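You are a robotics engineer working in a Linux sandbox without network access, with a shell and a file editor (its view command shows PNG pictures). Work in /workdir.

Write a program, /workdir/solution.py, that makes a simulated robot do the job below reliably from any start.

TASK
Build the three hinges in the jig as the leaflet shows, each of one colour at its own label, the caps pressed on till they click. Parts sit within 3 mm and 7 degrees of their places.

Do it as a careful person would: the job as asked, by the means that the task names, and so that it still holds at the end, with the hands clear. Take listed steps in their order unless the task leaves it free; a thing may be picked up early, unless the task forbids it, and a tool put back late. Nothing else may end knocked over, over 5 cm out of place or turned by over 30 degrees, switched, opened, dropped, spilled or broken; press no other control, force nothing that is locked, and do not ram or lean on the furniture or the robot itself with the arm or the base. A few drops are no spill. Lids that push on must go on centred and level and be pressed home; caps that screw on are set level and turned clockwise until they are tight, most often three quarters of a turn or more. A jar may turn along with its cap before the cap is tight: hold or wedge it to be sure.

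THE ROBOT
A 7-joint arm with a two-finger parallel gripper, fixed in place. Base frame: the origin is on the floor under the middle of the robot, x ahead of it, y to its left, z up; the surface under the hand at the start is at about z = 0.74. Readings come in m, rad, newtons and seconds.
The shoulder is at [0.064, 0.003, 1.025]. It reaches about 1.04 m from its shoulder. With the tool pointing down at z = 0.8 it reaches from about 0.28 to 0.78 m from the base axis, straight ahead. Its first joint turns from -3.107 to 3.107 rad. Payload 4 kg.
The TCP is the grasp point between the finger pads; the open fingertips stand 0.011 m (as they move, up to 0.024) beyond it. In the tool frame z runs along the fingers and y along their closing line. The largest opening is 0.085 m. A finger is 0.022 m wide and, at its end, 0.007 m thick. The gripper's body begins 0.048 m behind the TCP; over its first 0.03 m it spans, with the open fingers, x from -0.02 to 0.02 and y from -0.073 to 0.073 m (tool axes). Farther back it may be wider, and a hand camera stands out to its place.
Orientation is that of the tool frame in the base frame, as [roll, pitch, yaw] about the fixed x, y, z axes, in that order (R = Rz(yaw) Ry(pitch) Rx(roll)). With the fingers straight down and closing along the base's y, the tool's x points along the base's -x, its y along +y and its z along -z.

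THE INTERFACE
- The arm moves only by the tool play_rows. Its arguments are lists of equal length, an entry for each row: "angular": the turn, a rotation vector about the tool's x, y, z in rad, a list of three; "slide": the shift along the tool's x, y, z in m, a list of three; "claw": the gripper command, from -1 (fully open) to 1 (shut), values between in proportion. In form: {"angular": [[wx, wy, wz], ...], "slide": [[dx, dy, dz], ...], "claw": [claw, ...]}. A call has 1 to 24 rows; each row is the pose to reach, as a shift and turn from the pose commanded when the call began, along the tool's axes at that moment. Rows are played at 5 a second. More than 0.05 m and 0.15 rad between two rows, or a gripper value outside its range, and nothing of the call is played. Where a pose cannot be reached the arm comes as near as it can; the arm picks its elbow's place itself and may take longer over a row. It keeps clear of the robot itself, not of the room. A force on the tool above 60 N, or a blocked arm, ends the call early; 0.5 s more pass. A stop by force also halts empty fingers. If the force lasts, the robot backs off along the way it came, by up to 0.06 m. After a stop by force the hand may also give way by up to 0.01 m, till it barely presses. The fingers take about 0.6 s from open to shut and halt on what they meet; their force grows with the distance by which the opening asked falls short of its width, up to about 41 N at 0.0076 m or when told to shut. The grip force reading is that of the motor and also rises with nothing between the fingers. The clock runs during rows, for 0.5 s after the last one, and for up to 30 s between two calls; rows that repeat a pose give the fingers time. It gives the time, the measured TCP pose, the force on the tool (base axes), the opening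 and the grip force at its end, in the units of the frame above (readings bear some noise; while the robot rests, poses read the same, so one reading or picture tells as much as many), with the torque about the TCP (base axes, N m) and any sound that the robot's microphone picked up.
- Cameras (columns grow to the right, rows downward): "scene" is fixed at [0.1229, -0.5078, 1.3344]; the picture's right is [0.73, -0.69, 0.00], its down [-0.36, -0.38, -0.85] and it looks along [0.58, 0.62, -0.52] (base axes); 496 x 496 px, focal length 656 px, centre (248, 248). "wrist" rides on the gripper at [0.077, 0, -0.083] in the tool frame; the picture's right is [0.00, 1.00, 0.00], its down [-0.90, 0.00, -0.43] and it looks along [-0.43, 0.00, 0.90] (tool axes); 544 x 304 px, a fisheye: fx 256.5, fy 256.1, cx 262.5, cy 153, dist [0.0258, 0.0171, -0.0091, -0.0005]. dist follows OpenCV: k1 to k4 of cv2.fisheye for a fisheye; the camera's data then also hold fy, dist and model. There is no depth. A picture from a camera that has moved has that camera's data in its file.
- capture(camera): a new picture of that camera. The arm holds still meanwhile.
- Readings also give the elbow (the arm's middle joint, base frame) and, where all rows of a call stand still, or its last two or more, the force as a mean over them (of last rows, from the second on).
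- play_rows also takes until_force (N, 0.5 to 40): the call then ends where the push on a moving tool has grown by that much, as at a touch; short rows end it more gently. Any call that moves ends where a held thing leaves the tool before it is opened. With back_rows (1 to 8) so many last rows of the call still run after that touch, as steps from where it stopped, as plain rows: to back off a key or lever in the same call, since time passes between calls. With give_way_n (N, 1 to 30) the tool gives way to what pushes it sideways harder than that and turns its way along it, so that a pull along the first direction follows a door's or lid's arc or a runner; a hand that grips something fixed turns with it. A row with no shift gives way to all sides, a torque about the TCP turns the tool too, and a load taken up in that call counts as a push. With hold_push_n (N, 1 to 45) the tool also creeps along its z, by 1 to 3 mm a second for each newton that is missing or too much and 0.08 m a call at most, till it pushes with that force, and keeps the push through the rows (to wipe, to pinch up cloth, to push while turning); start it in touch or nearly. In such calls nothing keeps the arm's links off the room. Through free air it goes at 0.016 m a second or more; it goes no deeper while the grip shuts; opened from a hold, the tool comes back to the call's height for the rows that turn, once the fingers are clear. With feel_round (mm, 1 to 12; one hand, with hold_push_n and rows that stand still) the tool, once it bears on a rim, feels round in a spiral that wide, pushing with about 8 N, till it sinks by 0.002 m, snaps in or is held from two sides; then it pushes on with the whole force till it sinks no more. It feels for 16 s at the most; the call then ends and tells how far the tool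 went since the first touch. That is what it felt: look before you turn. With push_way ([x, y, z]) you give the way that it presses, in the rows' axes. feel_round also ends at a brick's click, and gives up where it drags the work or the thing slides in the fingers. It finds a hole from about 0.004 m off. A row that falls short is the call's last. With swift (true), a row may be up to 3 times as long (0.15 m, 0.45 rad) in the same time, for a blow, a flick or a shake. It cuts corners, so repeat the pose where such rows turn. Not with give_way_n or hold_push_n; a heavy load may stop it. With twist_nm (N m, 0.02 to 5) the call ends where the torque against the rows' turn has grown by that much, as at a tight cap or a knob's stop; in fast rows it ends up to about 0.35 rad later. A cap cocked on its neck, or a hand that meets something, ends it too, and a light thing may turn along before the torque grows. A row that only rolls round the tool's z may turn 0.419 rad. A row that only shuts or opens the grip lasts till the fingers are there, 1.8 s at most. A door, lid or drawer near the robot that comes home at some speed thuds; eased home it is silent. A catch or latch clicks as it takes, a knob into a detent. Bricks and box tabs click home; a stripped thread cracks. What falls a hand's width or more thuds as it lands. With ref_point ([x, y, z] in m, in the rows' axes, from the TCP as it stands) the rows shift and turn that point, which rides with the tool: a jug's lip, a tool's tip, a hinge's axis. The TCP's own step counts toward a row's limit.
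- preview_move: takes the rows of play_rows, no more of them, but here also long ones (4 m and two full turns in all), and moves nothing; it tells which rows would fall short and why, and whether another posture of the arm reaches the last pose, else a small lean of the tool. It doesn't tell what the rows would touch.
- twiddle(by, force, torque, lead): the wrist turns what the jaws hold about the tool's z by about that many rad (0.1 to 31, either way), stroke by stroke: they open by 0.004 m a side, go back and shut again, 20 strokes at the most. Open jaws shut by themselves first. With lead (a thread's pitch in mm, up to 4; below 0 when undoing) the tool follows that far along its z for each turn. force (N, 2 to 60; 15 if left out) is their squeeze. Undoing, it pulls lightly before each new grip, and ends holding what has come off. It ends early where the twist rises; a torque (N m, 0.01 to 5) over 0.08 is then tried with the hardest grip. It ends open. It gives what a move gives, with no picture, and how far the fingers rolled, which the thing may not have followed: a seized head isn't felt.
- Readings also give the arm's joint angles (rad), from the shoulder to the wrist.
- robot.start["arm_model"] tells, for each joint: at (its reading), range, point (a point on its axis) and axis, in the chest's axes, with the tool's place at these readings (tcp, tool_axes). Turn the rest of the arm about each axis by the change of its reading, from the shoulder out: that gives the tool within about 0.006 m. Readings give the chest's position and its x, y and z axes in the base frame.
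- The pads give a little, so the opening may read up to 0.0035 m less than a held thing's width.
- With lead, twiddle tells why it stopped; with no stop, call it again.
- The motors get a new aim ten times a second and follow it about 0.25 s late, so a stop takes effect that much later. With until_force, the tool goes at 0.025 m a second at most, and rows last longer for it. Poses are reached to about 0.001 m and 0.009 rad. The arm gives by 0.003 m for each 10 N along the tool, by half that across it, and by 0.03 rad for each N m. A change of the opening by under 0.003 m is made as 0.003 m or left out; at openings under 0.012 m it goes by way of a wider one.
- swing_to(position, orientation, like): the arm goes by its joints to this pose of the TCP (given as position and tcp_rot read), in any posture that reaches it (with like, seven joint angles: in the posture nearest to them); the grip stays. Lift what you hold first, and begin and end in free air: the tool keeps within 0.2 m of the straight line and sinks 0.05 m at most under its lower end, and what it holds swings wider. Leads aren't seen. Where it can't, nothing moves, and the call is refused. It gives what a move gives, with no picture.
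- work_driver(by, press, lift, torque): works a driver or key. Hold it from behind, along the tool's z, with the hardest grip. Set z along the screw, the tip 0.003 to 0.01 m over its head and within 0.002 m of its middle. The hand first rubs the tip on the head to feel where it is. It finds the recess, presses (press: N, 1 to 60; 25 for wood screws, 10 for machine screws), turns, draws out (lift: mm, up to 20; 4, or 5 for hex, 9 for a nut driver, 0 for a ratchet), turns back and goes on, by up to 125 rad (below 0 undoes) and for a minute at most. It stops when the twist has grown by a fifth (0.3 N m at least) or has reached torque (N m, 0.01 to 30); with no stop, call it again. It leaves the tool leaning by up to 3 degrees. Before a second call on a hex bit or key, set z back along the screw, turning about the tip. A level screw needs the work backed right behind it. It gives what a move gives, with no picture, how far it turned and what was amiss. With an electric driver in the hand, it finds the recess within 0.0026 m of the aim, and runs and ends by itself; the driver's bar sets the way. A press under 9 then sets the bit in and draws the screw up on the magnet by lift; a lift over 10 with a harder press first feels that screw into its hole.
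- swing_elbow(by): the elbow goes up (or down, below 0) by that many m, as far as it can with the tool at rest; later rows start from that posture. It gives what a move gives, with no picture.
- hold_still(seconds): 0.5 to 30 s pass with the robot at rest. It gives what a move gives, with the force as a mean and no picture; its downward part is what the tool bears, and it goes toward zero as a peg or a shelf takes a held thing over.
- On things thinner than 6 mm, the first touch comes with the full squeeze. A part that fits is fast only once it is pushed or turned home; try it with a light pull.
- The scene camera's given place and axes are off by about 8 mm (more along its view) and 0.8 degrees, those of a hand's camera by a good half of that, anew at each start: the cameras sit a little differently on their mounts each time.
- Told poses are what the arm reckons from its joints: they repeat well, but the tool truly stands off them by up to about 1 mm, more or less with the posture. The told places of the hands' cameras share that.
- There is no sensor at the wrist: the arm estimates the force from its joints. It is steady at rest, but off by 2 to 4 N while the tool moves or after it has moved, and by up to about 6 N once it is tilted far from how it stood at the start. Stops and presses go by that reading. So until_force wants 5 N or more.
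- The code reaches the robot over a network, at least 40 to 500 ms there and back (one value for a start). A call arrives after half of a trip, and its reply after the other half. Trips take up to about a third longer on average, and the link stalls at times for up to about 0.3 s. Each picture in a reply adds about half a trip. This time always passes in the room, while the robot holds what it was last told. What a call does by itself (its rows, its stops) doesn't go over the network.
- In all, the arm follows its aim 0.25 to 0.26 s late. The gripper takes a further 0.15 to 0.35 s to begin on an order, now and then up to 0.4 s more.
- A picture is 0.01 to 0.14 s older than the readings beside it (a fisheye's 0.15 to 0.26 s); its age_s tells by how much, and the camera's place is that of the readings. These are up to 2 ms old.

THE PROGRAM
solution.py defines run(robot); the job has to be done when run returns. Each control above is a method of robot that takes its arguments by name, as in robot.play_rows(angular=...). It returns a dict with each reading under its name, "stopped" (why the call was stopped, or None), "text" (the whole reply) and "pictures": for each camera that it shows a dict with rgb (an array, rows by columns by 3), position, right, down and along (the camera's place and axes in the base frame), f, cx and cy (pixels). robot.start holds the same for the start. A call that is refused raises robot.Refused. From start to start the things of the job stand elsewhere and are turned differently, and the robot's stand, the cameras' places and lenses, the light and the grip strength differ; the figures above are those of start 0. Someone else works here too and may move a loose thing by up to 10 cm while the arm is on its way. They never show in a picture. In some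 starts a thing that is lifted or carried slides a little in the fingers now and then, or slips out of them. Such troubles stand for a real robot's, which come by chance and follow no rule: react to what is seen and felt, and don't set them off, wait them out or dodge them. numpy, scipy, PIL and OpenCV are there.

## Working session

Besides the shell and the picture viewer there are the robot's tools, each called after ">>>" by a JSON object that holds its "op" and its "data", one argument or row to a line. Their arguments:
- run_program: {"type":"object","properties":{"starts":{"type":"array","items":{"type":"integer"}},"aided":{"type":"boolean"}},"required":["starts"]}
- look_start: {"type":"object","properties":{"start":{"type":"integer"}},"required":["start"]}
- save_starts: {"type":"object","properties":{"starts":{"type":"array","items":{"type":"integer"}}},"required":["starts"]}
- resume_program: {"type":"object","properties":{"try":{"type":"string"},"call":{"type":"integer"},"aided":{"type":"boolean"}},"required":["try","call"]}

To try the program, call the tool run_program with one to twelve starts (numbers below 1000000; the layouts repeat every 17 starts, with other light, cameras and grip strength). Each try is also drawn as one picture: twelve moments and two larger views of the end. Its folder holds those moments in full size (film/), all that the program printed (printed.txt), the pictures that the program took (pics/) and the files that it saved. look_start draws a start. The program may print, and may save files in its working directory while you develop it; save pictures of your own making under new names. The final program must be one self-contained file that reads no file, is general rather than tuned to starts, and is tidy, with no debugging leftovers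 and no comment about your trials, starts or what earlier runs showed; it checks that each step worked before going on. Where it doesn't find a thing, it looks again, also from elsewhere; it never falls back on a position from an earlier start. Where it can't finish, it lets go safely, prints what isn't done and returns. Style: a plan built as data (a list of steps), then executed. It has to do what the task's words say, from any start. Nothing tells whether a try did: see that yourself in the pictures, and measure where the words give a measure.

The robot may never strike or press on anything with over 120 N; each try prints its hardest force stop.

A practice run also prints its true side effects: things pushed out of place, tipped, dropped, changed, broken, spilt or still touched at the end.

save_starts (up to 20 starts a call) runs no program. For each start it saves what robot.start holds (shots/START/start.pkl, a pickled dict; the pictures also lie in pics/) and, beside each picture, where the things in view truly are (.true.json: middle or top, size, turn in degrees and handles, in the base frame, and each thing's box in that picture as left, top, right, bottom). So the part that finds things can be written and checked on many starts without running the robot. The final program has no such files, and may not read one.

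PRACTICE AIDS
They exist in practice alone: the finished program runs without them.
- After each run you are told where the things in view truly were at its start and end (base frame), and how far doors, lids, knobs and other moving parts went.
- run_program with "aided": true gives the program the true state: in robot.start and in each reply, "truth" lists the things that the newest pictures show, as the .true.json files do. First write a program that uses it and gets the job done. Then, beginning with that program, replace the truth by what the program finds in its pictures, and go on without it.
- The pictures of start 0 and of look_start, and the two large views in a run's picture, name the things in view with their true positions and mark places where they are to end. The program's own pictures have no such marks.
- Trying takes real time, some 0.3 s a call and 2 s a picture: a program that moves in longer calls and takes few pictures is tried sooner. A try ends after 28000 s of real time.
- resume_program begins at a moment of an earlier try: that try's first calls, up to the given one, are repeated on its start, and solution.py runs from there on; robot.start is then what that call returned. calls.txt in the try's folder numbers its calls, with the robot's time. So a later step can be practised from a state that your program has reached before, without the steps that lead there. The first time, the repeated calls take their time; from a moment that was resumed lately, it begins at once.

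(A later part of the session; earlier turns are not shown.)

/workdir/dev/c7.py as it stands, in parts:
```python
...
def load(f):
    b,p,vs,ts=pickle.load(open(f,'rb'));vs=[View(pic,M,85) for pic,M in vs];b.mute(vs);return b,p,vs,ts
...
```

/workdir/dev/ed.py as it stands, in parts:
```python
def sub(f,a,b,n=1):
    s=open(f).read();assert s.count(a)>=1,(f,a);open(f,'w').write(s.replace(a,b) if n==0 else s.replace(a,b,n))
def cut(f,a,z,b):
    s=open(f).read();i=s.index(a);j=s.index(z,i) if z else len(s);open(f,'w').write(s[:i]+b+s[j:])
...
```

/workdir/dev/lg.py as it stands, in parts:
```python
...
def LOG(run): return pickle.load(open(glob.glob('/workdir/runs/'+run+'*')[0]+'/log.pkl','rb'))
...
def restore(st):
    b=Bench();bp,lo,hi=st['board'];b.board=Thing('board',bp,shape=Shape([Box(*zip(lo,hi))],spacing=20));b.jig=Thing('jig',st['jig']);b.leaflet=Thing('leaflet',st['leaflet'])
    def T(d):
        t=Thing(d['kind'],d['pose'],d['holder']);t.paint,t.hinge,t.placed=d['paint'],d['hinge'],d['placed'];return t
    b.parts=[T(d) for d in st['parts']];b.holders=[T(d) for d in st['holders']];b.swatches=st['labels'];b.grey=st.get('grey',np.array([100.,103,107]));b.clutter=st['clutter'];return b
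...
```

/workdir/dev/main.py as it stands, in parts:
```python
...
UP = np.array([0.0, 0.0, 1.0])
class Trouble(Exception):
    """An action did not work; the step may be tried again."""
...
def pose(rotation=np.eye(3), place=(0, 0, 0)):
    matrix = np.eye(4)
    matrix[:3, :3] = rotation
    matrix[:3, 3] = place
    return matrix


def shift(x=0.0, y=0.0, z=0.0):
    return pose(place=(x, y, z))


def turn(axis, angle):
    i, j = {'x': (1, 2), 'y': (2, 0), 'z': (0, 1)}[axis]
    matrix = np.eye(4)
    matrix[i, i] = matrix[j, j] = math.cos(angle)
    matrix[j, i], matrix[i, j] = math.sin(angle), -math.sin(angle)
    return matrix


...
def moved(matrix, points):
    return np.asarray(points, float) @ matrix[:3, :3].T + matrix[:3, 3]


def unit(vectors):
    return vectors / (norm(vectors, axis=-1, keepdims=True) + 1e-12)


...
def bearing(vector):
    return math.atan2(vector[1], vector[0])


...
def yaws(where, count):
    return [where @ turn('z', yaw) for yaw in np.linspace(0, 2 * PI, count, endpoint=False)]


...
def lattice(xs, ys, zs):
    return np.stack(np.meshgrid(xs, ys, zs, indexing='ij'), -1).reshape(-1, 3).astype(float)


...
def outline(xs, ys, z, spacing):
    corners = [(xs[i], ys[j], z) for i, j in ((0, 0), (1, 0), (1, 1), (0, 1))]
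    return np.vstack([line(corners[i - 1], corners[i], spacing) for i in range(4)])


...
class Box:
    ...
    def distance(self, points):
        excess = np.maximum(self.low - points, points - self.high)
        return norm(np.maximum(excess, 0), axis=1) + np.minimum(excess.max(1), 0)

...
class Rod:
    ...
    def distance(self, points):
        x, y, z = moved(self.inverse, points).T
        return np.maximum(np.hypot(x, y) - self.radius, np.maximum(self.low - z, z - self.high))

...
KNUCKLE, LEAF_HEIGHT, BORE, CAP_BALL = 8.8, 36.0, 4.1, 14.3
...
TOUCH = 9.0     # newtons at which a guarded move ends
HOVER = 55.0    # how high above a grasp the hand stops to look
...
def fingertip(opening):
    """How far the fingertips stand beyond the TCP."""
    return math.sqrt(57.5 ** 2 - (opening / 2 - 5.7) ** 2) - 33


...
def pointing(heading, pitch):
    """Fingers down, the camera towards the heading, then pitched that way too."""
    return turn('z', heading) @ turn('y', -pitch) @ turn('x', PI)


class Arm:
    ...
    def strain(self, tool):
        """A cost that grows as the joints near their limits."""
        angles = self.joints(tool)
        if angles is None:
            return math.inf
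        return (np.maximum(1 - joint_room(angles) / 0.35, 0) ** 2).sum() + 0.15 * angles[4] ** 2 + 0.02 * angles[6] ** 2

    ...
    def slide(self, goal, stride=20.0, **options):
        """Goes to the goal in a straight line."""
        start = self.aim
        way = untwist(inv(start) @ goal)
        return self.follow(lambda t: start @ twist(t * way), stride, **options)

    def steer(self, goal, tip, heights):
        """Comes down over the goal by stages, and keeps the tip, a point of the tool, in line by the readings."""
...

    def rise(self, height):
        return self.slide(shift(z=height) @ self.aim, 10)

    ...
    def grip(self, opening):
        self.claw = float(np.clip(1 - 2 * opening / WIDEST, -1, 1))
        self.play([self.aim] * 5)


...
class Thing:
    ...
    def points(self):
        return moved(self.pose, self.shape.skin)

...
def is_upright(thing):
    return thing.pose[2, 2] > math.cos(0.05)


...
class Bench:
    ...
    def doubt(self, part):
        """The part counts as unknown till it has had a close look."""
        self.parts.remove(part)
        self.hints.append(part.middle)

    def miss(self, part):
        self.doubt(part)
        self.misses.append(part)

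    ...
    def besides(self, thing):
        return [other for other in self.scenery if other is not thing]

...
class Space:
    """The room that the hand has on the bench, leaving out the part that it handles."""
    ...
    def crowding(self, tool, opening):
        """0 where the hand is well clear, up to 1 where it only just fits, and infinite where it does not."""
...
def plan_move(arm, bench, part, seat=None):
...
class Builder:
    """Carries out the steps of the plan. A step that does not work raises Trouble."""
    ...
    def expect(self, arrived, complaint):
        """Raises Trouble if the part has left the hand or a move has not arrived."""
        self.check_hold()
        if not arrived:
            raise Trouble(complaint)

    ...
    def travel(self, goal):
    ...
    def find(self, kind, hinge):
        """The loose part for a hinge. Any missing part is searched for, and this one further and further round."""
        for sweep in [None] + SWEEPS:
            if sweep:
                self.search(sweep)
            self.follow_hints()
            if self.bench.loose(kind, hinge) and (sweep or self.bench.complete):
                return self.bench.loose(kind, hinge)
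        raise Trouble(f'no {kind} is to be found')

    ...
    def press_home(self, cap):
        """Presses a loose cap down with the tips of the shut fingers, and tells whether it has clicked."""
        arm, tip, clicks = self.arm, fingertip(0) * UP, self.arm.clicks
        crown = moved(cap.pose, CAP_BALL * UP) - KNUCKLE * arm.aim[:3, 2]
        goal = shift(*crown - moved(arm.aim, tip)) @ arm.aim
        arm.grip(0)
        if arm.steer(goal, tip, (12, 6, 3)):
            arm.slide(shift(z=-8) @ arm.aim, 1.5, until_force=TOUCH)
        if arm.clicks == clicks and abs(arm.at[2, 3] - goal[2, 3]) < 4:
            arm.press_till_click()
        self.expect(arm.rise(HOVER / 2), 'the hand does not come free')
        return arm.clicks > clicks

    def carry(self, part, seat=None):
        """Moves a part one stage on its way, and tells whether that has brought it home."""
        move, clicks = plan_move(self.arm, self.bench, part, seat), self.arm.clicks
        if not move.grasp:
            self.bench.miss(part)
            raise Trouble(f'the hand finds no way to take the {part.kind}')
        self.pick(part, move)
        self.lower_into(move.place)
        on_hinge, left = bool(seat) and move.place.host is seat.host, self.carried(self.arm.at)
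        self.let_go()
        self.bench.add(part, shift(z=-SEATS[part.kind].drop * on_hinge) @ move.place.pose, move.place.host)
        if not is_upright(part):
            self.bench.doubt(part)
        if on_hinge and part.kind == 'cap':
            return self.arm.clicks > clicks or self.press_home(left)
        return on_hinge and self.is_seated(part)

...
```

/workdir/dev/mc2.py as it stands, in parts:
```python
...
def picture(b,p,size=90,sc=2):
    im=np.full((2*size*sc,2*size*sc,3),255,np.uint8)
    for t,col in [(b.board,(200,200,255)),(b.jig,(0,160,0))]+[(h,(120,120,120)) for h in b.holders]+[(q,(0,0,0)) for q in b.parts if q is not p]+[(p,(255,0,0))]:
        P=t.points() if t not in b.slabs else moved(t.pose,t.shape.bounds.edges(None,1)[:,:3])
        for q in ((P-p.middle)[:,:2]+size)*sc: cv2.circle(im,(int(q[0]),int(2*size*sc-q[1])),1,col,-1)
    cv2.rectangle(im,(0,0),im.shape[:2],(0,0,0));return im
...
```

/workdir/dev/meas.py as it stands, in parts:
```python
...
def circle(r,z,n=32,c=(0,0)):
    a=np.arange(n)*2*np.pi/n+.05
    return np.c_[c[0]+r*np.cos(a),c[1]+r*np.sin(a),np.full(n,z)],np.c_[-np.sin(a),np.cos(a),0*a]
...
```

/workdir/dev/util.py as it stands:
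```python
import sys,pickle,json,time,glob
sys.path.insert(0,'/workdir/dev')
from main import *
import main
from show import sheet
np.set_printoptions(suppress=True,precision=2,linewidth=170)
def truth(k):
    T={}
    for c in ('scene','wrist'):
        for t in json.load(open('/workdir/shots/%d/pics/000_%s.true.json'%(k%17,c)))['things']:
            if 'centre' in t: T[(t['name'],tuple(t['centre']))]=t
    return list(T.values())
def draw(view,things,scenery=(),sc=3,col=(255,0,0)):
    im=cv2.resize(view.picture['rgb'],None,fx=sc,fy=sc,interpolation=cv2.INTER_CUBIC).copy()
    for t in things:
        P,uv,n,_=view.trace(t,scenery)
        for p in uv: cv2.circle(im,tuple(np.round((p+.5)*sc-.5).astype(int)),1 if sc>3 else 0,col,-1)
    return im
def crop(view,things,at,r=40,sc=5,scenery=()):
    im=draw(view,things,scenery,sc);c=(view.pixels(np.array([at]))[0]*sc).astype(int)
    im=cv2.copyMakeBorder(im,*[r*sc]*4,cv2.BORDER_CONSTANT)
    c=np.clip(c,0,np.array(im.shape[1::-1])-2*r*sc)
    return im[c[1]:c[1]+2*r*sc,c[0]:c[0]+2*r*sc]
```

```bash
cd /workdir && cat dev/debug.py dev/drops.py dev/lg.py dev/build.sh; cat dev/ed.py
```

```text
import pickle as _pk, traceback as _tb, time as _time
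np.set_printoptions(suppress=True, precision=2, linewidth=200)
_LOG = []; _F = None; _R = None
def _say(*a):
    print('[%d]' % _R.n, *a, file=_F, flush=True)
class _Spy:
    def __init__(s, robot): s.robot, s.start, s.Refused, s.n, s.truth = robot, robot.start, robot.Refused, 0, None
    def __getattr__(s, name):
        f = getattr(s.robot, name)
        def call(**k):
            r = f(**k); s.n += 1
            if r.get('pictures'): s.truth = r.get('truth')
            extra = [l for l in r['text'].split('\n') if any(w in l for w in ('heard', 'reach', 'short', 'stopped', 'left', 'felt', 'slip'))]
            if (extra or r.get('stopped')) and name != 'swing_elbow': _say('   ', 'touch' if 'changed by as much' in r['text'] else [e[:90] for e in extra] or r.get('stopped'), (1e3 * np.array(r.get('position', 0))).round(1))
            _LOG.append(dict(n=s.n, call=name, args=k, reply={a: b for a, b in r.items() if a != 'pictures'}))
            return r
        return call
def _wrap(cls, name, after=None, before=None):
    f = getattr(cls, name)
    def g(self, *a, **k):
        pre = before(self, *a) if before else None
        try: r = f(self, *a, **k)
        except Trouble as e:
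            _say('TROUBLE in', name, e); raise
        if after: after(self, r, pre, *a)
        return r
    setattr(cls, name, g)
def _d(a, b): return untwist(inv(a) @ b) * [1, 1, 1, 1e3, 1e3, 1e3]
def _true(part):
    if not _R.truth: return ''
    m = moved(part.pose, part.own_shape.middle)
    ts = [t for t in _R.truth if part.kind.split()[0] in t['name'] and 'centre' in t]
    if not ts: return ''
    t = min(ts, key=lambda t: norm(np.array(t['centre']) * 1e3 - m))
    return 'off %s tilt %s/%.0f' % ((m - np.array(t['centre']) * 1e3).round(1), t.get('tilt'), math.degrees(angle_between(part.pose[:3, 2], UP)))
def _desc(T): return 'r%.0f p%.0f h%.0f' % (norm(T[:2, 3]), math.degrees(math.atan2(T[2, 0], -T[2, 2])), math.degrees(bearing(T[:3, 0])))
def _keep(tag, b, view, **k):
    _LOG.append(dict(n=_R.n, tag=tag, picture=view.picture, mount=b.mount, opening=b.arm.opening, at=b.arm.at,
                     things=[(t.kind, t.pose, t.holder) for t in b.bench.scenery], **k))
def _a_look(b, v, pre): b._view = v; _keep('look', b, v)
_wrap(Builder, 'look', _a_look)
def _plain(t): return dict(kind=t.kind, pose=t.pose, holder=t.holder, paint=t.paint, hinge=t.hinge, placed=t.placed)
def _state(b):
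    n = b.bench
    return dict(n=_R.n, mount=b.mount, aim=b.arm.aim, claw=b.arm.claw, board=(n.board.pose, n.board.shape.bounds.low, n.board.shape.bounds.high), jig=n.jig.pose, leaflet=n.leaflet.pose,
                parts=[_plain(t) for t in n.parts], holders=[_plain(t) for t in n.holders], labels=n.swatches, grey=n.grey, clutter=n.clutter.astype(np.float32), model=_R.start.get('arm_model'))
def _a_survey(b, r, pre):
    _say('mount', _d(np.eye(4), b.mount), 'parts', len(b.bench.parts), 'holders', len(b.bench.holders))
_wrap(Builder, 'survey', _a_survey)
_wrap(Bench, 'find_parts', lambda b, r, pre, *a: _say('found', len(b.parts), 'hints', np.round(b.hints).tolist()))
def _a_search(b, r, pre, sweep):
    _say('search', SWEEPS.index(sweep), 'known', len(b.bench.parts), 'hints', np.round(b.bench.hints).astype(int).tolist())
    _LOG.append(dict(n=_R.n, tag='search', since=pre, sweep=SWEEPS.index(sweep), state=_state(b)))
_wrap(Builder, 'search', _a_search, lambda b, s: _R.n)
def _b_rec(n, place, views):
    _LOG.append(dict(n=_R.n, tag='recognise', place=place, views=len(views), state=_state(_B))); return list(n.parts + n.holders), _time.time()
def _a_rec(n, r, pre, place, views):
    _say('recognise', place.round(), '%.0fs' % (_time.time() - pre[1]), ['%s%s e%.2f %s' % (p.kind, '+h' * p.holder, n.judge(p, views).share, _true(p)) for p in n.parts + n.holders if not any(p is q for q in pre[0])])
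_wrap(Bench, 'recognise', _a_rec, _b_rec)
def _a_init(b, r, pre, robot):
    global _B
    _B = b
_wrap(Builder, '__init__', _a_init)
def _b_mount(b, kind, hinge):
    _say('=====', kind, hinge); _LOG.append(dict(n=_R.n, tag='state', step=(kind, hinge), state=_state(b)))
_wrap(Builder, 'mount_part', None, _b_mount)
_wrap(Builder, 'stand_up_fallen', None, lambda b: _b_mount(b, 'fallen', -1))
_wrap(Builder, 'pick', lambda b, r, pre, part, m: _say('picked w %.1f' % b.arm.opening, 'grip change', _d(m.grasp.grip, b.grip)),
      lambda b, part, m: _say('plan c%.1f g%.1f w%.0f' % (m.cost, m.grasp.cost, m.grasp.width), _desc(m.start @ m.grasp.grip), '->', _desc(m.place.pose @ m.grasp.grip), m.place.host and m.place.host.kind))
def _a_locate(b, r, pre, part, v):
    _say('locate', (part.pose[:3, 3] - pre[:3, 3]), 'e%.2f' % b.bench.judge(part, [v]).share, _true(part)); _keep('locate', b, v, part=(part.kind, part.pose, part.holder), prior=pre)
_wrap(Builder, 'locate', _a_locate, lambda b, part, v: part.pose)
def _a_grip(b, r, pre, v):
    foot = inv(b.grip)[:3, 3] - inv(pre)[:3, 3]
    _say('in hand foot', foot, 'turn', untwist(inv(b.grip) @ pre)[3:] * 1e3, 'e%.2f' % evidence(b.carried(v.tool), [v], []).share, _true(b.carried(v.tool))); _keep('grip', b, v, part=(b.held.kind, v.tool @ inv(b.grip), False), prior=v.tool @ inv(pre))
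_wrap(Builder, 'measure_grip', _a_grip, lambda b, v: b.grip)
def _a_aim(b, r, pre, place, v):
    b._goal = r @ b.grip @ inv(v.tool) @ b.arm.at; _say('host shift', r[:3, 3] - place.pose[:3, 3], 'goal', b._goal[:3, 3]); _keep('host', b, v, goal=r, prior=place.pose, host=place.host and (place.host.kind, place.host.pose))
_wrap(Builder, 'aim_at', _a_aim)
def _a_lower(b, goal, pre, place):
    goal = b._goal
    foot = inv(b.grip)[:3, 3]
    _say('lowered: foot off', moved(b.arm.at, foot) - moved(goal, foot), 'force', b.arm.force, 'w %.1f' % b.arm.opening)
_wrap(Builder, 'lower_into', _a_lower)
_wrap(Arm, 'press_till_click', lambda a, r, pre: _say('press', a.clicks, 'tip', moved(pre[0], fingertip(0) * UP), 'w %.1f' % a.opening, 'moved', a.at[:3, 3] - pre[0][:3, 3], 'peak', max([o['reply']['force'][2] for o in _LOG if 'reply' in o and o['n'] > pre[1]] or [0]), 'force', a.force), lambda a: (a.at, _R.n))
def _a_check(b, r, pre, part):
    _say('seat', r, _d(pre, part.pose), 'e%.2f' % evidence(part, [b._view], b.bench.scenery).share, _true(part)); _keep('seat', b, b._view, part=(part.kind, part.pose, False), prior=pre)
_wrap(Builder, 'is_seated', _a_check, lambda b, part: part.pose)
_wrap(Builder, 'feel_floor', lambda b, r, pre, g, tip: _say('floor felt %.1f' % (r[2, 3] - g[2, 3]), 'at off', (b.arm.at - r)[:3, 3]))
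_wrap(Builder, 'press_home', lambda b, r, pre, cap: _say('pressed home', r, 'cap', cap.pose[:3, 3]))
_wrap(Builder, 'carry', None, lambda b, *a: _LOG.append(dict(n=_R.n, tag='carry', part=b.bench.parts.index(a[0]), state=_state(b))))
_wrap(Builder, 'way_to', lambda b, r, pre, g: r[0] and _say('TIGHT way', r[0], _desc(b.arm.aim), _desc(g)))
import sys as _sys
_wrap(Builder, 'recover', None, lambda b: isinstance(_sys.exc_info()[1], NUMERICAL_ERRORS) and _say('NUMERICAL', _tb.format_exc()))
PLAN = [s._replace(action=getattr(Builder, s.action.__name__)) if s.action.__name__ != 'g' else s for s in PLAN]
_run = run
def run(robot):
    global _F, _R
    _F = open('trace.txt', 'w'); _R = _Spy(robot); t0 = _time.time()
    try: _run(_R)
    except Exception: _say(_tb.format_exc()); print('CRASH', _tb.format_exc()[-300:])
    finally:
        _say('real time', _time.time() - t0); _pk.dump(_LOG, open('log.pkl', 'wb'))

_rng = None
_aim_over = Builder.aim_over
_drops = []
def _dropping(self, place, side):
    global _rng
    _rng = _rng or np.random.default_rng(int(abs(_R.start['position'][0] * 1e5 + _R.start['pictures']['scene']['rgb'].sum())))
    if side == 10 and place.host and place.host.kind in ('jig', 'square leaf', 'pin', 'round leaf') and _drops.count(self.held.kind) < _MAX.get(self.held.kind, 2) and _rng.random() < 0.6:
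        _drops.append(self.held.kind)
        goal = shift(z=place.depth + 18) @ place.pose @ self.grip
        t = _rng.choice([0, _rng.uniform(0, 0.75)])
        where = self.arm.aim.copy(); where[:3, 3] += t * (goal - where)[:3, 3]; where[2, 3] = max(where[2, 3], self.arm.aim[2, 3]) + _rng.uniform(-10 * (t == 0), 15)
        where = where @ twist(np.r_[0, 0, 0, _rng.normal(0, 0.05, 2), 0])
        self.travel(where)
        self.arm.grip(self.arm.opening + 12); self.arm.grip(0)
        _say('FORCED DROP', self.held.kind, self.arm.at[:3, 3].round())
        self.check_hold()
    return _aim_over(self, place, side)
Builder.aim_over = _dropping
_MAX = {'square leaf': 0}
from util import *
def LOG(run): return pickle.load(open(glob.glob('/workdir/runs/'+run+'*')[0]+'/log.pkl','rb'))
def view(o): return View(o['picture'],o['mount'] if o['mount'] is not None else np.eye(4),o['opening'],1.5)
def steps(L,a,b):
    for o in L:
        if 'reply' in o and a<=o['n']<=b and 'position' in o['reply']:
            r=o['reply'];print(o['n'],o['call'][:4],(np.array(r['position'])*1e3).round(1),np.round(r['force'],1),np.round(np.array(r['tcp_rot'])*1e3),'w%.1f'%(r['gripper_width']*1e3),[l[:60] for l in r['text'].split('\n') if 'heard' in l or 'stopped' in l] or '')
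def restore(st):
    b=Bench();bp,lo,hi=st['board'];b.board=Thing('board',bp,shape=Shape([Box(*zip(lo,hi))],spacing=20));b.jig=Thing('jig',st['jig']);b.leaflet=Thing('leaflet',st['leaflet'])
    def T(d):
        t=Thing(d['kind'],d['pose'],d['holder']);t.paint,t.hinge,t.placed=d['paint'],d['hinge'],d['placed'];return t
    b.parts=[T(d) for d in st['parts']];b.holders=[T(d) for d in st['holders']];b.swatches=st['labels'];b.grey=st.get('grey',np.array([100.,103,107]));b.clutter=st['clutter'];return b
def mute(v,b): v.mute(b.backdrop);return v
_BD={}
def backdrop(b,L,M):
    if id(L) not in _BD:
        n0=[o for o in L if o.get('tag')=='state'][0]['n']
        _BD.clear();_BD[id(L)]=Backdrop(b.jig,[View(p['picture'],M,85) for p in L if p.get('tag')=='look' and p['n']<=n0])
    b.backdrop=_BD[id(L)]
def grey_of(L):
    c=np.vstack([o['picture']['rgb'][::8,::8].reshape(-1,3) for o in L if o.get('tag')=='look'][:10])+1.;bl=c[:,2]/c[:,0];return np.median(c[bl<np.percentile(bl,30)],0)
def cases(run):
    "close examinations: bench, place, views, truths"
    _BD.clear();L=LOG(run);looks=[o for o in L if o.get('tag')=='look']
    for o in L:
        if o.get('tag')=='recognise':
            mine=[p for p in looks if p['n']<=o['n']][-o['views']:];ns={p['n'] for p in mine}
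            T={(t['name'],tuple(t['centre'])):t for p in L if 'reply' in p and p['n'] in ns for t in (p['reply'].get('truth') or []) if 'centre' in t}
            b=restore(o['state'])
            if 'grey' not in o['state']: b.grey=grey_of(L)
            backdrop(b,L,o['state']['mount'])
            yield o['n'],b,o['place'],[mute(view(p),b) for p in mine],list(T.values())
def near(T,kind,p):
    ts=[t for t in T if kind.split()[0] in t['name']]
    return min(ts,key=lambda t:norm(np.array(t['centre'])*1e3-p)) if ts else None
def searches(run):
    _BD.clear();L=LOG(run);looks=[o for o in L if o.get('tag')=='look'];n0=[o for o in L if o.get('tag')=='state'][0]['n']
    for o in L:
        if o.get('tag')=='search' and o['sweep']==0:
            new=[p for p in looks if o['since']<p['n']<=o['n']];old=[p for p in looks if p['n']<=n0][-5-len(new):-5];M=o['state']['mount'];ns={p['n'] for p in new}
            T={(t['name'],tuple(t['centre'])):t for p in L if 'reply' in p and p['n'] in ns for t in (p['reply'].get('truth') or []) if 'centre' in t}
            b=restore(o['state']);backdrop(b,L,M)
            yield o['n'],b,[mute(view(p),b) for p in new],[View(p['picture'],M,85,1.5) for p in old],list(T.values())
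#!/bin/bash
cd /workdir; cat src/*.py > dev/main.py; cat dev/main.py "$@" > solution.py
def sub(f,a,b,n=1):
    s=open(f).read();assert s.count(a)>=1,(f,a);open(f,'w').write(s.replace(a,b) if n==0 else s.replace(a,b,n))
def cut(f,a,z,b):
    s=open(f).read();i=s.index(a);j=s.index(z,i) if z else len(s);open(f,'w').write(s[:i]+b+s[j:])
A,C,D,E_,F,G=['/workdir/src/%s.py'%n for n in ('a_geometry','c_arm','d_vision','e_bench','f_planner','g_job')]
DBG='/workdir/dev/debug.py'
```

View /workdir/tmp/a.png

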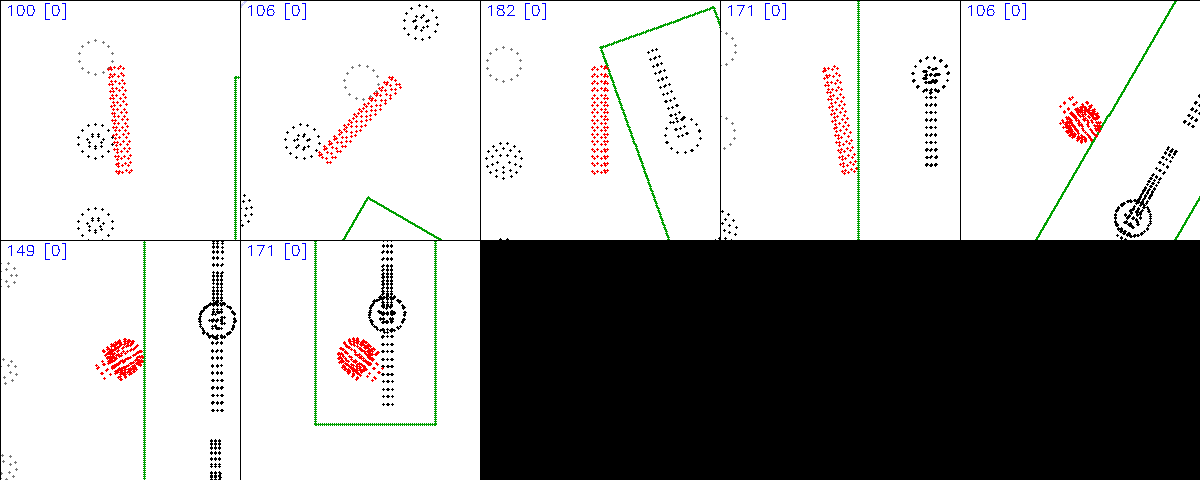

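```bash
cd /workdir && cat dev/z7.py dev/r2.py; grep -n "" runs/021_start174/trace.txt | sed -n '/FORCED DROP pin/,$p' | cut -c1-170 | tail -70
```

```text
from lg import *
def guesses(b,p,vs):
    G=b.resting(Chart(vs,shift(*p),45,45))
    for kind in filter(b.lacks,PINCHES): G+=b.leaning(kind,p,vs)
    return b.ranked(G,vs)
if __name__=='__main__':
  rows=[]
  for a in sys.argv[1:]:
    run,n0=a.split(':')
    for n,b,p,vs,T in cases(run):
        if n!=int(n0): continue
        G=guesses(b,p,vs)
        print(run,n,[(t['name'],t['centre'],t['tilt']) for t in T if norm(np.array(t['centre'][:2])*1e3-p[:2])<35 and 'jig' not in t['name']])
        for g in G[:3]:
            c=np.log(paint(upper_side(g),vs)/b.grey)
            print('  ',g.kind,g.middle.round(),round(math.degrees(angle_between(g.pose[:3,2],UP))),np.round(b.judge(g,vs),2),[round(float(evidence(g,[v],b.scenery).share),2) for v in vs],c.round(2))
        rows.append(np.hstack([crop(v,G[:1],G[0].middle if G else p,40,4,b.scenery) for i,v in enumerate((vs*2)[:4])]))
  cv2.imwrite('/workdir/tmp/a.png',np.vstack(rows)[...,::-1])
"replays all close examinations and compares with the truth"
from z6 import *
def runs(pats): return [r.split('/')[-1] for pat in pats for r in sorted(glob.glob('/workdir/runs/'+pat+'*'))]
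if __name__=='__main__':
  for run in runs(sys.argv[1:]):
    if not any('state' in o for o in LOG(run)): continue
    seen=set()
    for n,b,p,vs,T in cases(run):
        key=(len(b.parts),sum(q.placed for q in b.parts),tuple((p[:2]//20).astype(int)))
        if key in seen: continue
        seen.add(key)
        there=[(nm,c) for nm,c in lost(b,T) if norm((c-p)[:2])<45];pre=list(b.parts);t0=time.time();b.hints=[]
        b.recognise(p,vs);new=[q for q in b.parts if q not in pre]
        def d(x): return min([norm(x-c) for _,c in there] or [99])
        if there or new or b.hints: print(run[4:],n,[(nm.replace('hinge ',''),round(norm((c-p)[:2]))) for nm,c in there],'->',['%s%s d%.1f t%.0f e%.2f w%.0f'%(q.kind,'+h'*q.holder,d(moved(q.pose,q.own_shape.middle)),math.degrees(angle_between(q.pose[:3,2],UP)),*b.judge(q,vs)) for q in new],['hint d%.0f'%d(h) for h in b.hints],'%.0fs'%(time.time()-t0),flush=True)
178:[1471] search 2 known 14 hints []
179:[1471] TROUBLE in mount_part no pin is to be found
180:[1473] ===== pin 2
181:[1504] search 0 known 14 hints [[356, -783, 744], [233, -427, 0], [403, -467, 0], [375, -651, 0], [363, -702, 754]]
182:[1524] recognise [ 356. -783.  752.] 6s []
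183:[1540] recognise [ 233. -427.  752.] 5s []
184:[1555] recognise [ 403. -467.  762.] 4s []
185:[1573] recognise [ 375. -651.  784.] 6s []
186:[1589] recognise [ 363. -702.  762.] 5s []
187:[1655] search 1 known 14 hints []
188:[1744] search 2 known 14 hints []
189:[1744] TROUBLE in mount_part no pin is to be found
190:[1746] ===== pin 2
191:[1777] search 0 known 14 hints [[361, -707, 754], [233, -427, 0], [403, -467, 0], [374, -652, 0]]
192:[1791] recognise [ 361. -707.  762.] 5s []
193:[1804] recognise [ 233. -427.  752.] 4s []
194:[1817] recognise [ 403. -467.  762.] 4s []
195:[1834] recognise [ 374. -652.  784.] 4s []
196:[1898] search 1 known 14 hints []
197:[1986] search 2 known 14 hints []
198:[1986] TROUBLE in mount_part no pin is to be found
199:[1988] ===== pin 2
200:[2019] search 0 known 14 hints [[358, -711, 754], [233, -427, 0], [403, -467, 0], [375, -651, 0]]
201:[2040] recognise [ 358. -711.  762.] 5s []
202:[2054] recognise [ 233. -427.  752.] 5s []
203:[2067] recognise [ 403. -467.  762.] 5s []
204:[2084] recognise [ 375. -651.  784.] 5s []
205:[2148] search 1 known 14 hints []
206:[2241] search 2 known 14 hints [[379, -638, 776]]
207:[2256] recognise [ 379. -638.  784.] 5s []
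208:[2256] TROUBLE in mount_part no pin is to be found
209:[2258] ===== pin 2
210:[2289] search 0 known 14 hints [[351, -723, 754], [233, -427, 0], [403, -467, 0], [375, -651, 0]]
211:[2307] recognise [ 351. -723.  762.] 5s []
212:[2322] recognise [ 233. -427.  752.] 5s []
213:[2336] recognise [ 403. -467.  762.] 4s []
214:[2353] recognise [ 375. -651.  784.] 7s []
215:[2417] search 1 known 14 hints [[409, -544, 776]]
216:[2434] recognise [ 409. -544.  784.] 9s []
217:[2523] search 2 known 14 hints []
218:[2523] TROUBLE in mount_part no pin is to be found
219:[2525] ===== pin 2
220:[2556] search 0 known 14 hints [[429, -551, 776], [233, -427, 0], [403, -467, 0], [374, -652, 0], [361, -706, 754]]
221:[2571] recognise [ 429. -551.  784.] 6s []
222:[2584] recognise [ 233. -427.  752.] 5s []
223:[2598] recognise [ 403. -467.  762.] 4s []
224:[2615] recognise [ 374. -652.  784.] 5s []
225:[2630] recognise [ 361. -706.  762.] 6s []
226:[2696] search 1 known 14 hints []
227:[2787] search 2 known 14 hints [[375, -759, 754]]
228:[2808] recognise [ 375. -759.  752.] 7s []
229:[2808] TROUBLE in mount_part no pin is to be found
230:[2810] ===== pin 2
231:[2842] search 0 known 14 hints [[403, -467, 0], [233, -427, 0], [375, -651, 0]]
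232:[2856] recognise [ 403. -467.  762.] 5s []
233:[2871] recognise [ 233. -427.  752.] 6s []
234:[2886] recognise [ 375. -651.  784.] 6s []
235:[2950] search 1 known 14 hints []
236:[3039] search 2 known 14 hints []
237:[3039] TROUBLE in mount_part no pin is to be found
238:[3041] ===== pin 2
239:[3072] search 0 known 14 hints [[364, -702, 754], [233, -427, 0], [403, -467, 0], [375, -651, 0]]
240:[3086] recognise [ 364. -702.  762.] 10s []
241:[3101] recognise [ 233. -427.  752.] 7s []
242:[3115] recognise [ 403. -467.  762.] 8s []
243:[3132] recognise [ 375. -651.  784.] 8s []
244:[3196] search 1 known 14 hints []
245:[3287] search 2 known 14 hints []
246:[3287] TROUBLE in mount_part no pin is to be found
247:[3290] real time 5243.563222408295
```

```bash
cd /workdir && grep -n "" runs/021_start174/trace.txt | sed -n '100,150p' | cut -c1-170; dev/py dev/z7.py 021_start174:447
```

```text
100:[477] recognise [ 401. -471.  762.] 4s ['pin e0.38 off [4.4 0.6 8.1] tilt 90/67']
101:[477] plan c6.0 g2.3 w8 r624 p-25 h-61 -> r596 p41 h60 pin holder
102:[484] locate [-0.49 -3.79 -0.  ] e0.32 off [ 3.1 -3.2  8.4] tilt 90/67
103:[488]     touch [ 401.1 -479.1  786.1]
104:[488] TROUBLE in pick the fingers did not get hold of the pin
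105:[488] TROUBLE in carry the fingers did not get hold of the pin
106:[488] TROUBLE in mount_part the fingers did not get hold of the pin
107:[490] ===== pin 1
108:[505] recognise [ 404. -473.  762.] 4s ['pin e0.42 off [1.9 0.4 9. ] tilt 90/69']
109:[505] TROUBLE in carry the hand finds no way to take the pin
110:[505] TROUBLE in mount_part the hand finds no way to take the pin
111:[507] ===== pin 1
112:[520] recognise [ 403. -470.  762.] 4s []
113:[551] search 0 known 14 hints [[361, -706, 754], [403, -467, 0], [233, -427, 0], [375, -651, 0]]
114:[565] recognise [ 361. -706.  762.] 8s []
115:[579] recognise [ 403. -467.  762.] 4s ['pin e0.38 off [-1.2  1.1 12.6] tilt 90/59']
116:[579] plan c2.6 g1.4 w8 r628 p2 h82 -> r593 p-57 h45 pin holder
117:[583] locate [ 1.32  0.81 -0.  ] e0.35 off [ 0.5  1.9 12.6] tilt 90/59
118:[590] floor felt -1.1 at off [-0.72 -0.04 -0.74]
119:[591] TROUBLE in pick the fingers did not get hold of the pin
120:[591] TROUBLE in carry the fingers did not get hold of the pin
121:[591] TROUBLE in mount_part the fingers did not get hold of the pin
122:[593] ===== pin 1
123:[606] recognise [ 401. -468.  762.] 4s []
124:[637] search 0 known 14 hints [[273, -865, 744], [233, -427, 0], [403, -467, 0], [375, -651, 0], [351, -724, 754]]
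125:[660] recognise [ 273. -865.  752.] 4s []
126:[675] recognise [ 233. -427.  752.] 5s []
127:[688] recognise [ 403. -467.  762.] 4s []
128:[705] recognise [ 375. -651.  784.] 6s []
129:[726] recognise [ 351. -724.  762.] 6s []
130:[726] plan c0.5 g0.4 w8 r590 p8 h-60 -> r724 p8 h-60 square leaf
131:[731] locate [0.3  0.07 0.  ] e0.58 off [-0.5 -0.6  0.9] tilt 0/0
132:[737] picked w 8.1 grip change [ 0.74  0.    0.59  0.   -0.    0.  ]
133:[740] FORCED DROP pin [ 386. -447.  856.]
134:[740] TROUBLE in lower_into the pin slipped out of the hand
135:[740] TROUBLE in carry the pin slipped out of the hand
136:[740] TROUBLE in mount_part the pin slipped out of the hand
137:[742] ===== pin 1
138:[756] recognise [ 386. -448.  762.] 4s ['pin+h e0.63 off [ 0.4 -0.6  0.8] tilt 0/0']
139:[787] search 0 known 14 hints [[361, -707, 754], [233, -427, 0], [403, -467, 0], [375, -651, 0], [688, -446, 754]]
140:[800] recognise [ 361. -707.  762.] 5s []
141:[815] recognise [ 233. -427.  752.] 10s []
142:[828] recognise [ 403. -467.  762.] 5s []
143:[845] recognise [ 375. -651.  784.] 8s []
144:[863] recognise [ 688. -446.  752.] 5s []
145:[863] plan c0.5 g0.4 w8 r590 p8 h-60 -> r724 p8 h-60 square leaf
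146:[868] locate [0.12 0.11 0.  ] e0.63 off [ 0.5 -0.5  0.8] tilt 0/0
147:[874] picked w 8.1 grip change [ 0.21  0.   -0.34  0.   -0.    0.  ]
148:[877] in hand foot [ 0.08  0.3  -0.  ] turn [-3.61  1.11 -8.6 ] e0.37 off [-0.4 -0.6 -0.2] tilt 1/0
149:[877] host shift [-0.11 -0.03  0.  ] goal [ 376.16 -617.99  827.36]
150:[882] lowered: foot off [ 0.02 -0.01 -0.46] force [-3.   3.7  5.5] w 8.1
021_start174 447 [('hinge pin', [0.401, -0.47, 0.754], 90), ('hinge pin', [0.387, -0.448, 0.776], 0)]
   pin [ 402. -471.  754.] 90 [ 0.53 34.63] [0.69, 0.53, 0.28, 0.55] [-0.03 -0.03 -0.07]
   pin [ 402. -471.  754.] 90 [ 0.52 33.25] [0.67, 0.52, 0.26, 0.54] [-0.03 -0.02 -0.06]
   pin [ 402. -471.  754.] 90 [ 0.52 33.14] [0.67, 0.52, 0.26, 0.55] [-0.03 -0.02 -0.06]
```

```bash
cd /workdir && ls dev; grep -l -i resume dev/*; ls runs | tail -30 | tr '\n' ' '; sed -n 85,100p runs/021_start174/trace.txt | cut -c1-200
```

```text
b1.py
b2.py
b3.py
b4.py
build.sh
c1.py
c2.py
c3.py
c4.py
c5.py
c6.py
c7.py
debug.py
drops.py
ed.py
g2.py
g3.py
gs.py
k1.py
lg.py
lib0.py
m1.py
m2.py
main.py
mc.py
mc2.py
meas.py
n1.py
p1.py
p2.py
p3.py
p4.py
py
q1.py
r1.py
r2.py
s1.py
s2.py
s3.py
sets.py
show.py
t1.py
t2.py
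t_search.py
util.py
v1.py
v2.py
v3.py
v4.py
v5.py
v6.py
v7.py
x1.py
x2.py
y1.py
y10.py
y11.py
y2.py
y3.py
y4.py
y5.py
y6.py
y7.py
y8.py
y9.py
z1.py
z2.py
z3.py
z4.py
z5.py
z6.py
z7.py
z8.py
018_start100 018_start101 018_start102 018_start106 018_start107 018_start108 018_start109 018_start115 019_start100 019_start101 019_start102 019_start106 019_start108 019_start109 019_start115 019_start123 020_start100 020_start101 020_start106 020_start109 020_start140 020_start149 020_start152 020_start160 021_start160 021_start171 021_start174 021_start178 021_start182 021_start186 [416] TROUBLE in carry the hand finds no way to take the pin
[416] TROUBLE in mount_part the hand finds no way to take the pin
[418] ===== pin 1
[431] recognise [ 403. -471.  762.] 6s ['pin e0.50 off [ 1.9 -0.7  3.6] tilt 90/83']
[431] TROUBLE in carry the hand finds no way to take the pin
[431] TROUBLE in mount_part the hand finds no way to take the pin
[433] ===== pin 1
[447] recognise [ 403. -471.  762.] 5s ['pin e0.53 off [ 0.9 -0.9  0.1] tilt 90/90']
[447] TROUBLE in carry the hand finds no way to take the pin
[447] TROUBLE in mount_part the hand finds no way to take the pin
[449] ===== pin 1
[462] recognise [ 402. -471.  762.] 4s ['pin e0.43 off [-0.1 -0.6  6.5] tilt 90/75']
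[462] TROUBLE in carry the hand finds no way to take the pin
[462] TROUBLE in mount_part the hand finds no way to take the pin
[464] ===== pin 1
[477] recognise [ 401. -471.  762.] 4s ['pin e0.38 off [4.4 0.6 8.1] tilt 90/67']
```

View /workdir/tmp/a.png

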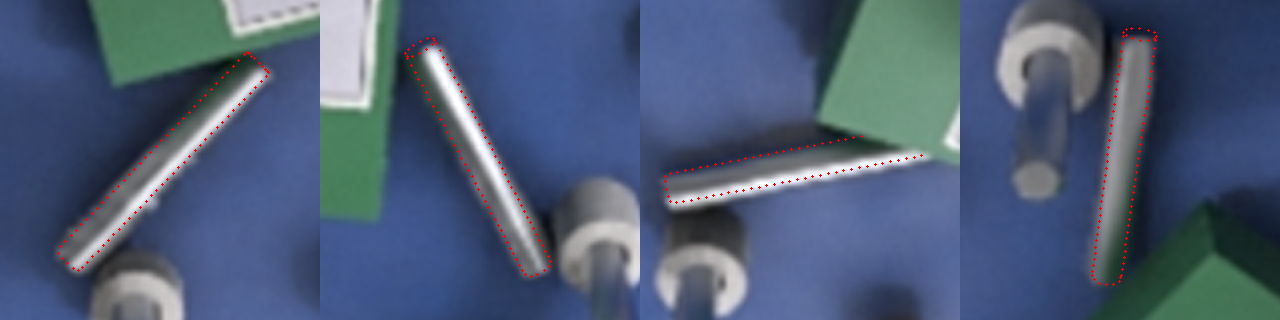

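```bash
cd /workdir && dev/py - <<'E'
from ed import *
s=open(F).read()
s+='''

def plan_drag(arm, bench, part):
    """Where the shut fingertips can bear on a fallen pin or cap, and which way they can draw it into more room."""
    if part.kind == 'cap' and not is_upright(part):
        crowns = moved(part.pose, [CAP_BALL * UP]) + KNUCKLE * UP
        ways = [12 * where[:3, 0] for where in yaws(shift(), 12)]
    elif part.kind == 'pin' and abs(part.pose[2, 2]) < 0.3:     # drawn sideways, it would roll away
        crowns = moved(part.pose, np.outer((11, 21, 32, 42), UP)) + 3.9 * UP
        ways = np.outer((-30, 30), unit(part.pose[:3, 2] * (1, 1, 0)))
    else:
        return None
    space, others, drags = Space(bench, part, 0.0), bench.besides(part), []
    hands = [hand @ shift(*aside) for hand in yaws(pointing(0, 0), 24)
             for aside in lattice((0, -7, 7), (0, -4.5, 4.5), [-fingertip(0)])]
    for way in ways:
        gaps = np.min([other.distance(part.points() + t * way) for other in others for t in (0.5, 1)], 0)
        for crown, hand in itertools.product(crowns, hands) if gaps.min() > -2 else ():
            tool = shift(*crown) @ hand
            drags.append((arm.strain(tool) + norm(hand[:2, 3]) / 5 - np.minimum(gaps, 12).mean(), tool, way))
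    for cost, tool, way in sorted(drags, key=lambda drag: drag[0]):
        steps = (0 * way, way / 2, way, HOVER / 2 * UP, way + HOVER / 2 * UP, HOVER * UP)
        if cost < math.inf and all(space.crowding(shift(*step) @ tool, 0) < math.inf for step in steps):
            return tool, way
    return None
'''
open(F,'w').write(s)
sub(C,'''    def rise(self, height):
''','''    def touch_down(self, goal, tip):
        """Feels for a thing with the tip, and tells whether it has met it near the goal."""
        if self.steer(goal, tip, (12, 6, 3)):
            self.slide(shift(z=-8) @ self.aim, 1.5, until_force=TOUCH)
        return abs(self.at[2, 3] - goal[2, 3]) < 4

    def rise(self, height):
''')
sub(G,'''        if arm.steer(goal, tip, (12, 6, 3)):
            arm.slide(shift(z=-8) @ arm.aim, 1.5, until_force=TOUCH)
        if arm.clicks == clicks and abs(arm.at[2, 3] - goal[2, 3]) < 4:
''','''        if arm.touch_down(goal, tip) and arm.clicks == clicks:
''')
sub(G,'''    def carry(self, part, seat=None):
''','''    def drag(self, part):
        """Draws a part that cannot be gripped where it lies along its floor, under the shut fingertips."""
        arm, drag = self.arm, plan_drag(self.arm, self.bench, part)
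        if drag is None:
            self.bench.miss(part)
            raise Trouble(f'the hand finds no way to take the {part.kind}')
        goal, way = drag
        arm.grip(0)
        self.travel(shift(z=HOVER) @ goal)
        if arm.slide(shift(z=15) @ goal, 3, until_force=TOUCH) and arm.touch_down(goal, fingertip(0) * UP):
            arm.slide(shift(*way) @ arm.aim, 3, until_force=2 * TOUCH)
            part.pose = shift(*way) @ part.pose
        self.bench.doubt(part)
        self.expect(arm.rise(HOVER), 'the hand does not come free')

    def carry(self, part, seat=None):
''')
sub(G,'''        if not move.grasp:
            self.bench.miss(part)
            raise Trouble(f'the hand finds no way to take the {part.kind}')
        self.pick''','''        if not move.grasp:
            self.drag(part)
            return False
        self.pick''')
sub(G,'''        raise Trouble(f'no {kind} is to be found')''','''        self.bench.misses = []
        raise Trouble(f'no {kind} is to be found')''')
E
bash dev/build.sh dev/debug.py; cat > dev/mc3.py <<'E'
from mc2 import *
from lg import *
ims=[]
C=[c for kind in ('pin','cap') for c in pickle.load(open('/workdir/tmp/bad_%s.pkl'%kind,'rb'))]
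o=[o for o in LOG('021_start174') if o.get('tag')=='carry' and o['n']==447][0];b=restore(o['state']);C.append(('021_start174',b,b.parts[o['part']],b.seat('pin',1)))
for run,b,p,seat in C:
    B=Builder(R(int(run[9:])));B.bench=b;t0=time.time();d=plan_drag(B.arm,b,p);t=time.time()-t0
    im=picture(b,p,60,2)
    if d:
        tool,way=d;P=moved(tool,np.vstack([outline((-11,11),(-7.5,7.5),fingertip(0),1)[:,:3]]))
        for q in ((P-p.middle)[:,:2]+60)*2: cv2.circle(im,(int(q[0]),int(240-q[1])),1,(0,0,255),-1)
        cv2.arrowedLine(im,(120,120),(int(120+2*way[0]),int(120-2*way[1])),(255,0,255),2)
        p.pose=shift(*way*(1 if p.kind=='pin' else .5))@p.pose;m=plan_move(B.arm,b,p,seat)
    print(run,p.kind,bool(d),'%.1fs'%t,d and (m.grasp is not None,round(m.cost,1)),flush=True);ims.append(im)
ims+=[0*ims[0]]*(-len(ims)%4);cv2.imwrite('/workdir/tmp/a.png',np.vstack([np.hstack(ims[i:i+4]) for i in range(0,len(ims),4)])[...,::-1])
E
dev/py dev/mc3.py
```

```text
020_start100 pin False 1.3s None
020_start106 pin True 2.2s (False, inf)
021_start182 pin True 0.1s (True, np.float64(3.4))
021_start171 pin True 0.1s (True, np.float64(9.9))
020_start106 cap True 0.2s (True, np.float64(6.5))
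020_start149 cap True 0.2s (True, np.float64(7.0))
021_start171 cap True 0.2s (False, inf)
021_start174 pin False 1.5s None
```

```bash
cd /workdir && grep -n "def plan_drag" -A 26 src/f_planner.py | head -40; grep -n "def drag" -A 16 src/g_job.py
```

```text
226:def plan_drag(arm, bench, part):
227-    """Where the shut fingertips can bear on a fallen pin or cap, and which way they can draw it into more room."""
228-    if part.kind == 'cap' and not is_upright(part):
229-        crowns = moved(part.pose, [CAP_BALL * UP]) + KNUCKLE * UP
230-        ways = [12 * where[:3, 0] for where in yaws(shift(), 12)]
231-    elif part.kind == 'pin' and abs(part.pose[2, 2]) < 0.3:     # drawn sideways, it would roll away
232-        crowns = moved(part.pose, np.outer((11, 21, 32, 42), UP)) + 3.9 * UP
233-        ways = np.outer((-30, 30), unit(part.pose[:3, 2] * (1, 1, 0)))
234-    else:
235-        return None
236-    space, others, drags = Space(bench, part, 0.0), bench.besides(part), []
237-    hands = [hand @ shift(*aside) for hand in yaws(pointing(0, 0), 24)
238-             for aside in lattice((0, -7, 7), (0, -4.5, 4.5), [-fingertip(0)])]
239-    for way in ways:
240-        gaps = np.min([other.distance(part.points() + t * way) for other in others for t in (0.5, 1)], 0)
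241-        for crown, hand in itertools.product(crowns, hands) if gaps.min() > -2 else ():
242-            tool = shift(*crown) @ hand
243-            drags.append((arm.strain(tool) + norm(hand[:2, 3]) / 5 - np.minimum(gaps, 12).mean(), tool, way))
244-    for cost, tool, way in sorted(drags, key=lambda drag: drag[0]):
245-        steps = (0 * way, way / 2, way, HOVER / 2 * UP, way + HOVER / 2 * UP, HOVER * UP)
246-        if cost < math.inf and all(space.crowding(shift(*step) @ tool, 0) < math.inf for step in steps):
247-            return tool, way
248-    return None
317:    def drag(self, part):
318-        """Draws a part that cannot be gripped where it lies along its floor, under the shut fingertips."""
319-        arm, drag = self.arm, plan_drag(self.arm, self.bench, part)
320-        if drag is None:
321-            self.bench.miss(part)
322-            raise Trouble(f'the hand finds no way to take the {part.kind}')
323-        goal, way = drag
324-        arm.grip(0)
325-        self.travel(shift(z=HOVER) @ goal)
326-        if arm.slide(shift(z=15) @ goal, 3, until_force=TOUCH) and arm.touch_down(goal, fingertip(0) * UP):
327-            arm.slide(shift(*way) @ arm.aim, 3, until_force=2 * TOUCH)
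328-            part.pose = shift(*way) @ part.pose
329-        self.bench.doubt(part)
330-        self.expect(arm.rise(HOVER), 'the hand does not come free')
331-
332-    def carry(self, part, seat=None):
333-        """Moves a part one stage on its way, and tells whether that has brought it home."""
```

View /workdir/tmp/a.png

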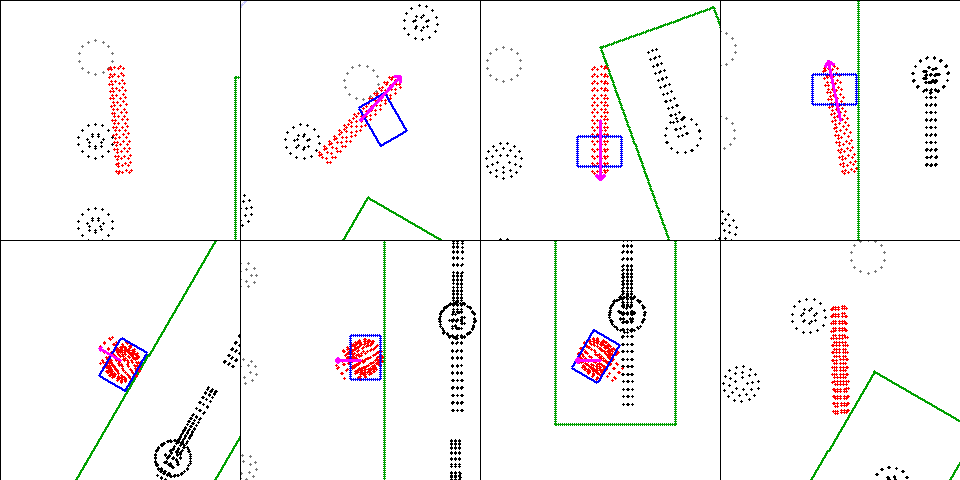

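```bash
cd /workdir && dev/py - <<'E'
from ed import *
cut(F,'def plan_drag(',None,'''def plan_drag(arm, bench, part):
    """Where the shut fingertips can bear on a fallen pin or cap, and which way they can draw it into more room."""
    if part.kind == 'cap' and not is_upright(part):
        crowns = moved(part.pose, [CAP_BALL * UP]) + KNUCKLE * UP
        ways = [14 * where[:3, 0] for where in yaws(shift(), 12)]
    elif part.kind == 'pin' and abs(part.pose[2, 2]) < 0.3:     # drawn sideways, it would roll away
        crowns = moved(part.pose, np.outer((11, 21, 32, 42), UP)) + 3.9 * UP
        ways = [length * turn('z', bearing(part.pose[:3, 2]) + skew)[:3, 0]
                for length in (-32, -16, 16, 32) for skew in (-0.25, 0, 0.25)]
    else:
        return None
    hands = [hand @ shift(x, y, -fingertip(0)) for pitch, x in ((0, 0), (0, -7), (0, 7), (-0.45, -11), (0.45, 11))
             for hand in (pointing(heading, pitch) for heading in np.radians(range(0, 360, 15))) for y in (0, -4, 4)]
    tools = [(shift(*crown) @ hand, norm(hand[:2, 3]) / 5) for crown in crowns for hand in hands]
    tools = sorted(((cost + arm.strain(tool), tool) for tool, cost in tools), key=lambda option: option[0])
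    space = Space(bench, part, 0.0)

    def is_clear(tool, steps):
        return all(space.crowding(shift(*step) @ tool, 0) < math.inf for step in steps)

    def room(way):
        gaps = [other.distance(part.points() + t * way) for other in bench.besides(part) for t in (0.5, 1)]
        return np.minimum(np.min(gaps, 0), 12).mean() if np.min(gaps) > -2 else -math.inf

    tools = [tool for cost, tool in tools if cost < math.inf and is_clear(tool, np.outer((0, HOVER / 2, HOVER), UP))]
    for way in sorted(ways, key=room, reverse=True):
        for tool in tools if room(way) > 0 else ():
            if is_clear(tool, (way, way / 2, way + HOVER / 2 * UP)):
                return tool, way
    return None
''')
E
bash dev/build.sh dev/debug.py; dev/py dev/mc3.py
```

```text
020_start100 pin True 1.9s (True, np.float64(9.9))
020_start106 pin True 2.2s (True, np.float64(10.9))
021_start182 pin True 1.9s (True, np.float64(3.7))
021_start171 pin True 1.4s (True, np.float64(9.4))
020_start106 cap True 0.8s (True, np.float64(6.2))
020_start149 cap True 0.9s (True, np.float64(7.0))
021_start171 cap True 0.7s (False, inf)
021_start174 pin True 2.3s (False, inf)
```

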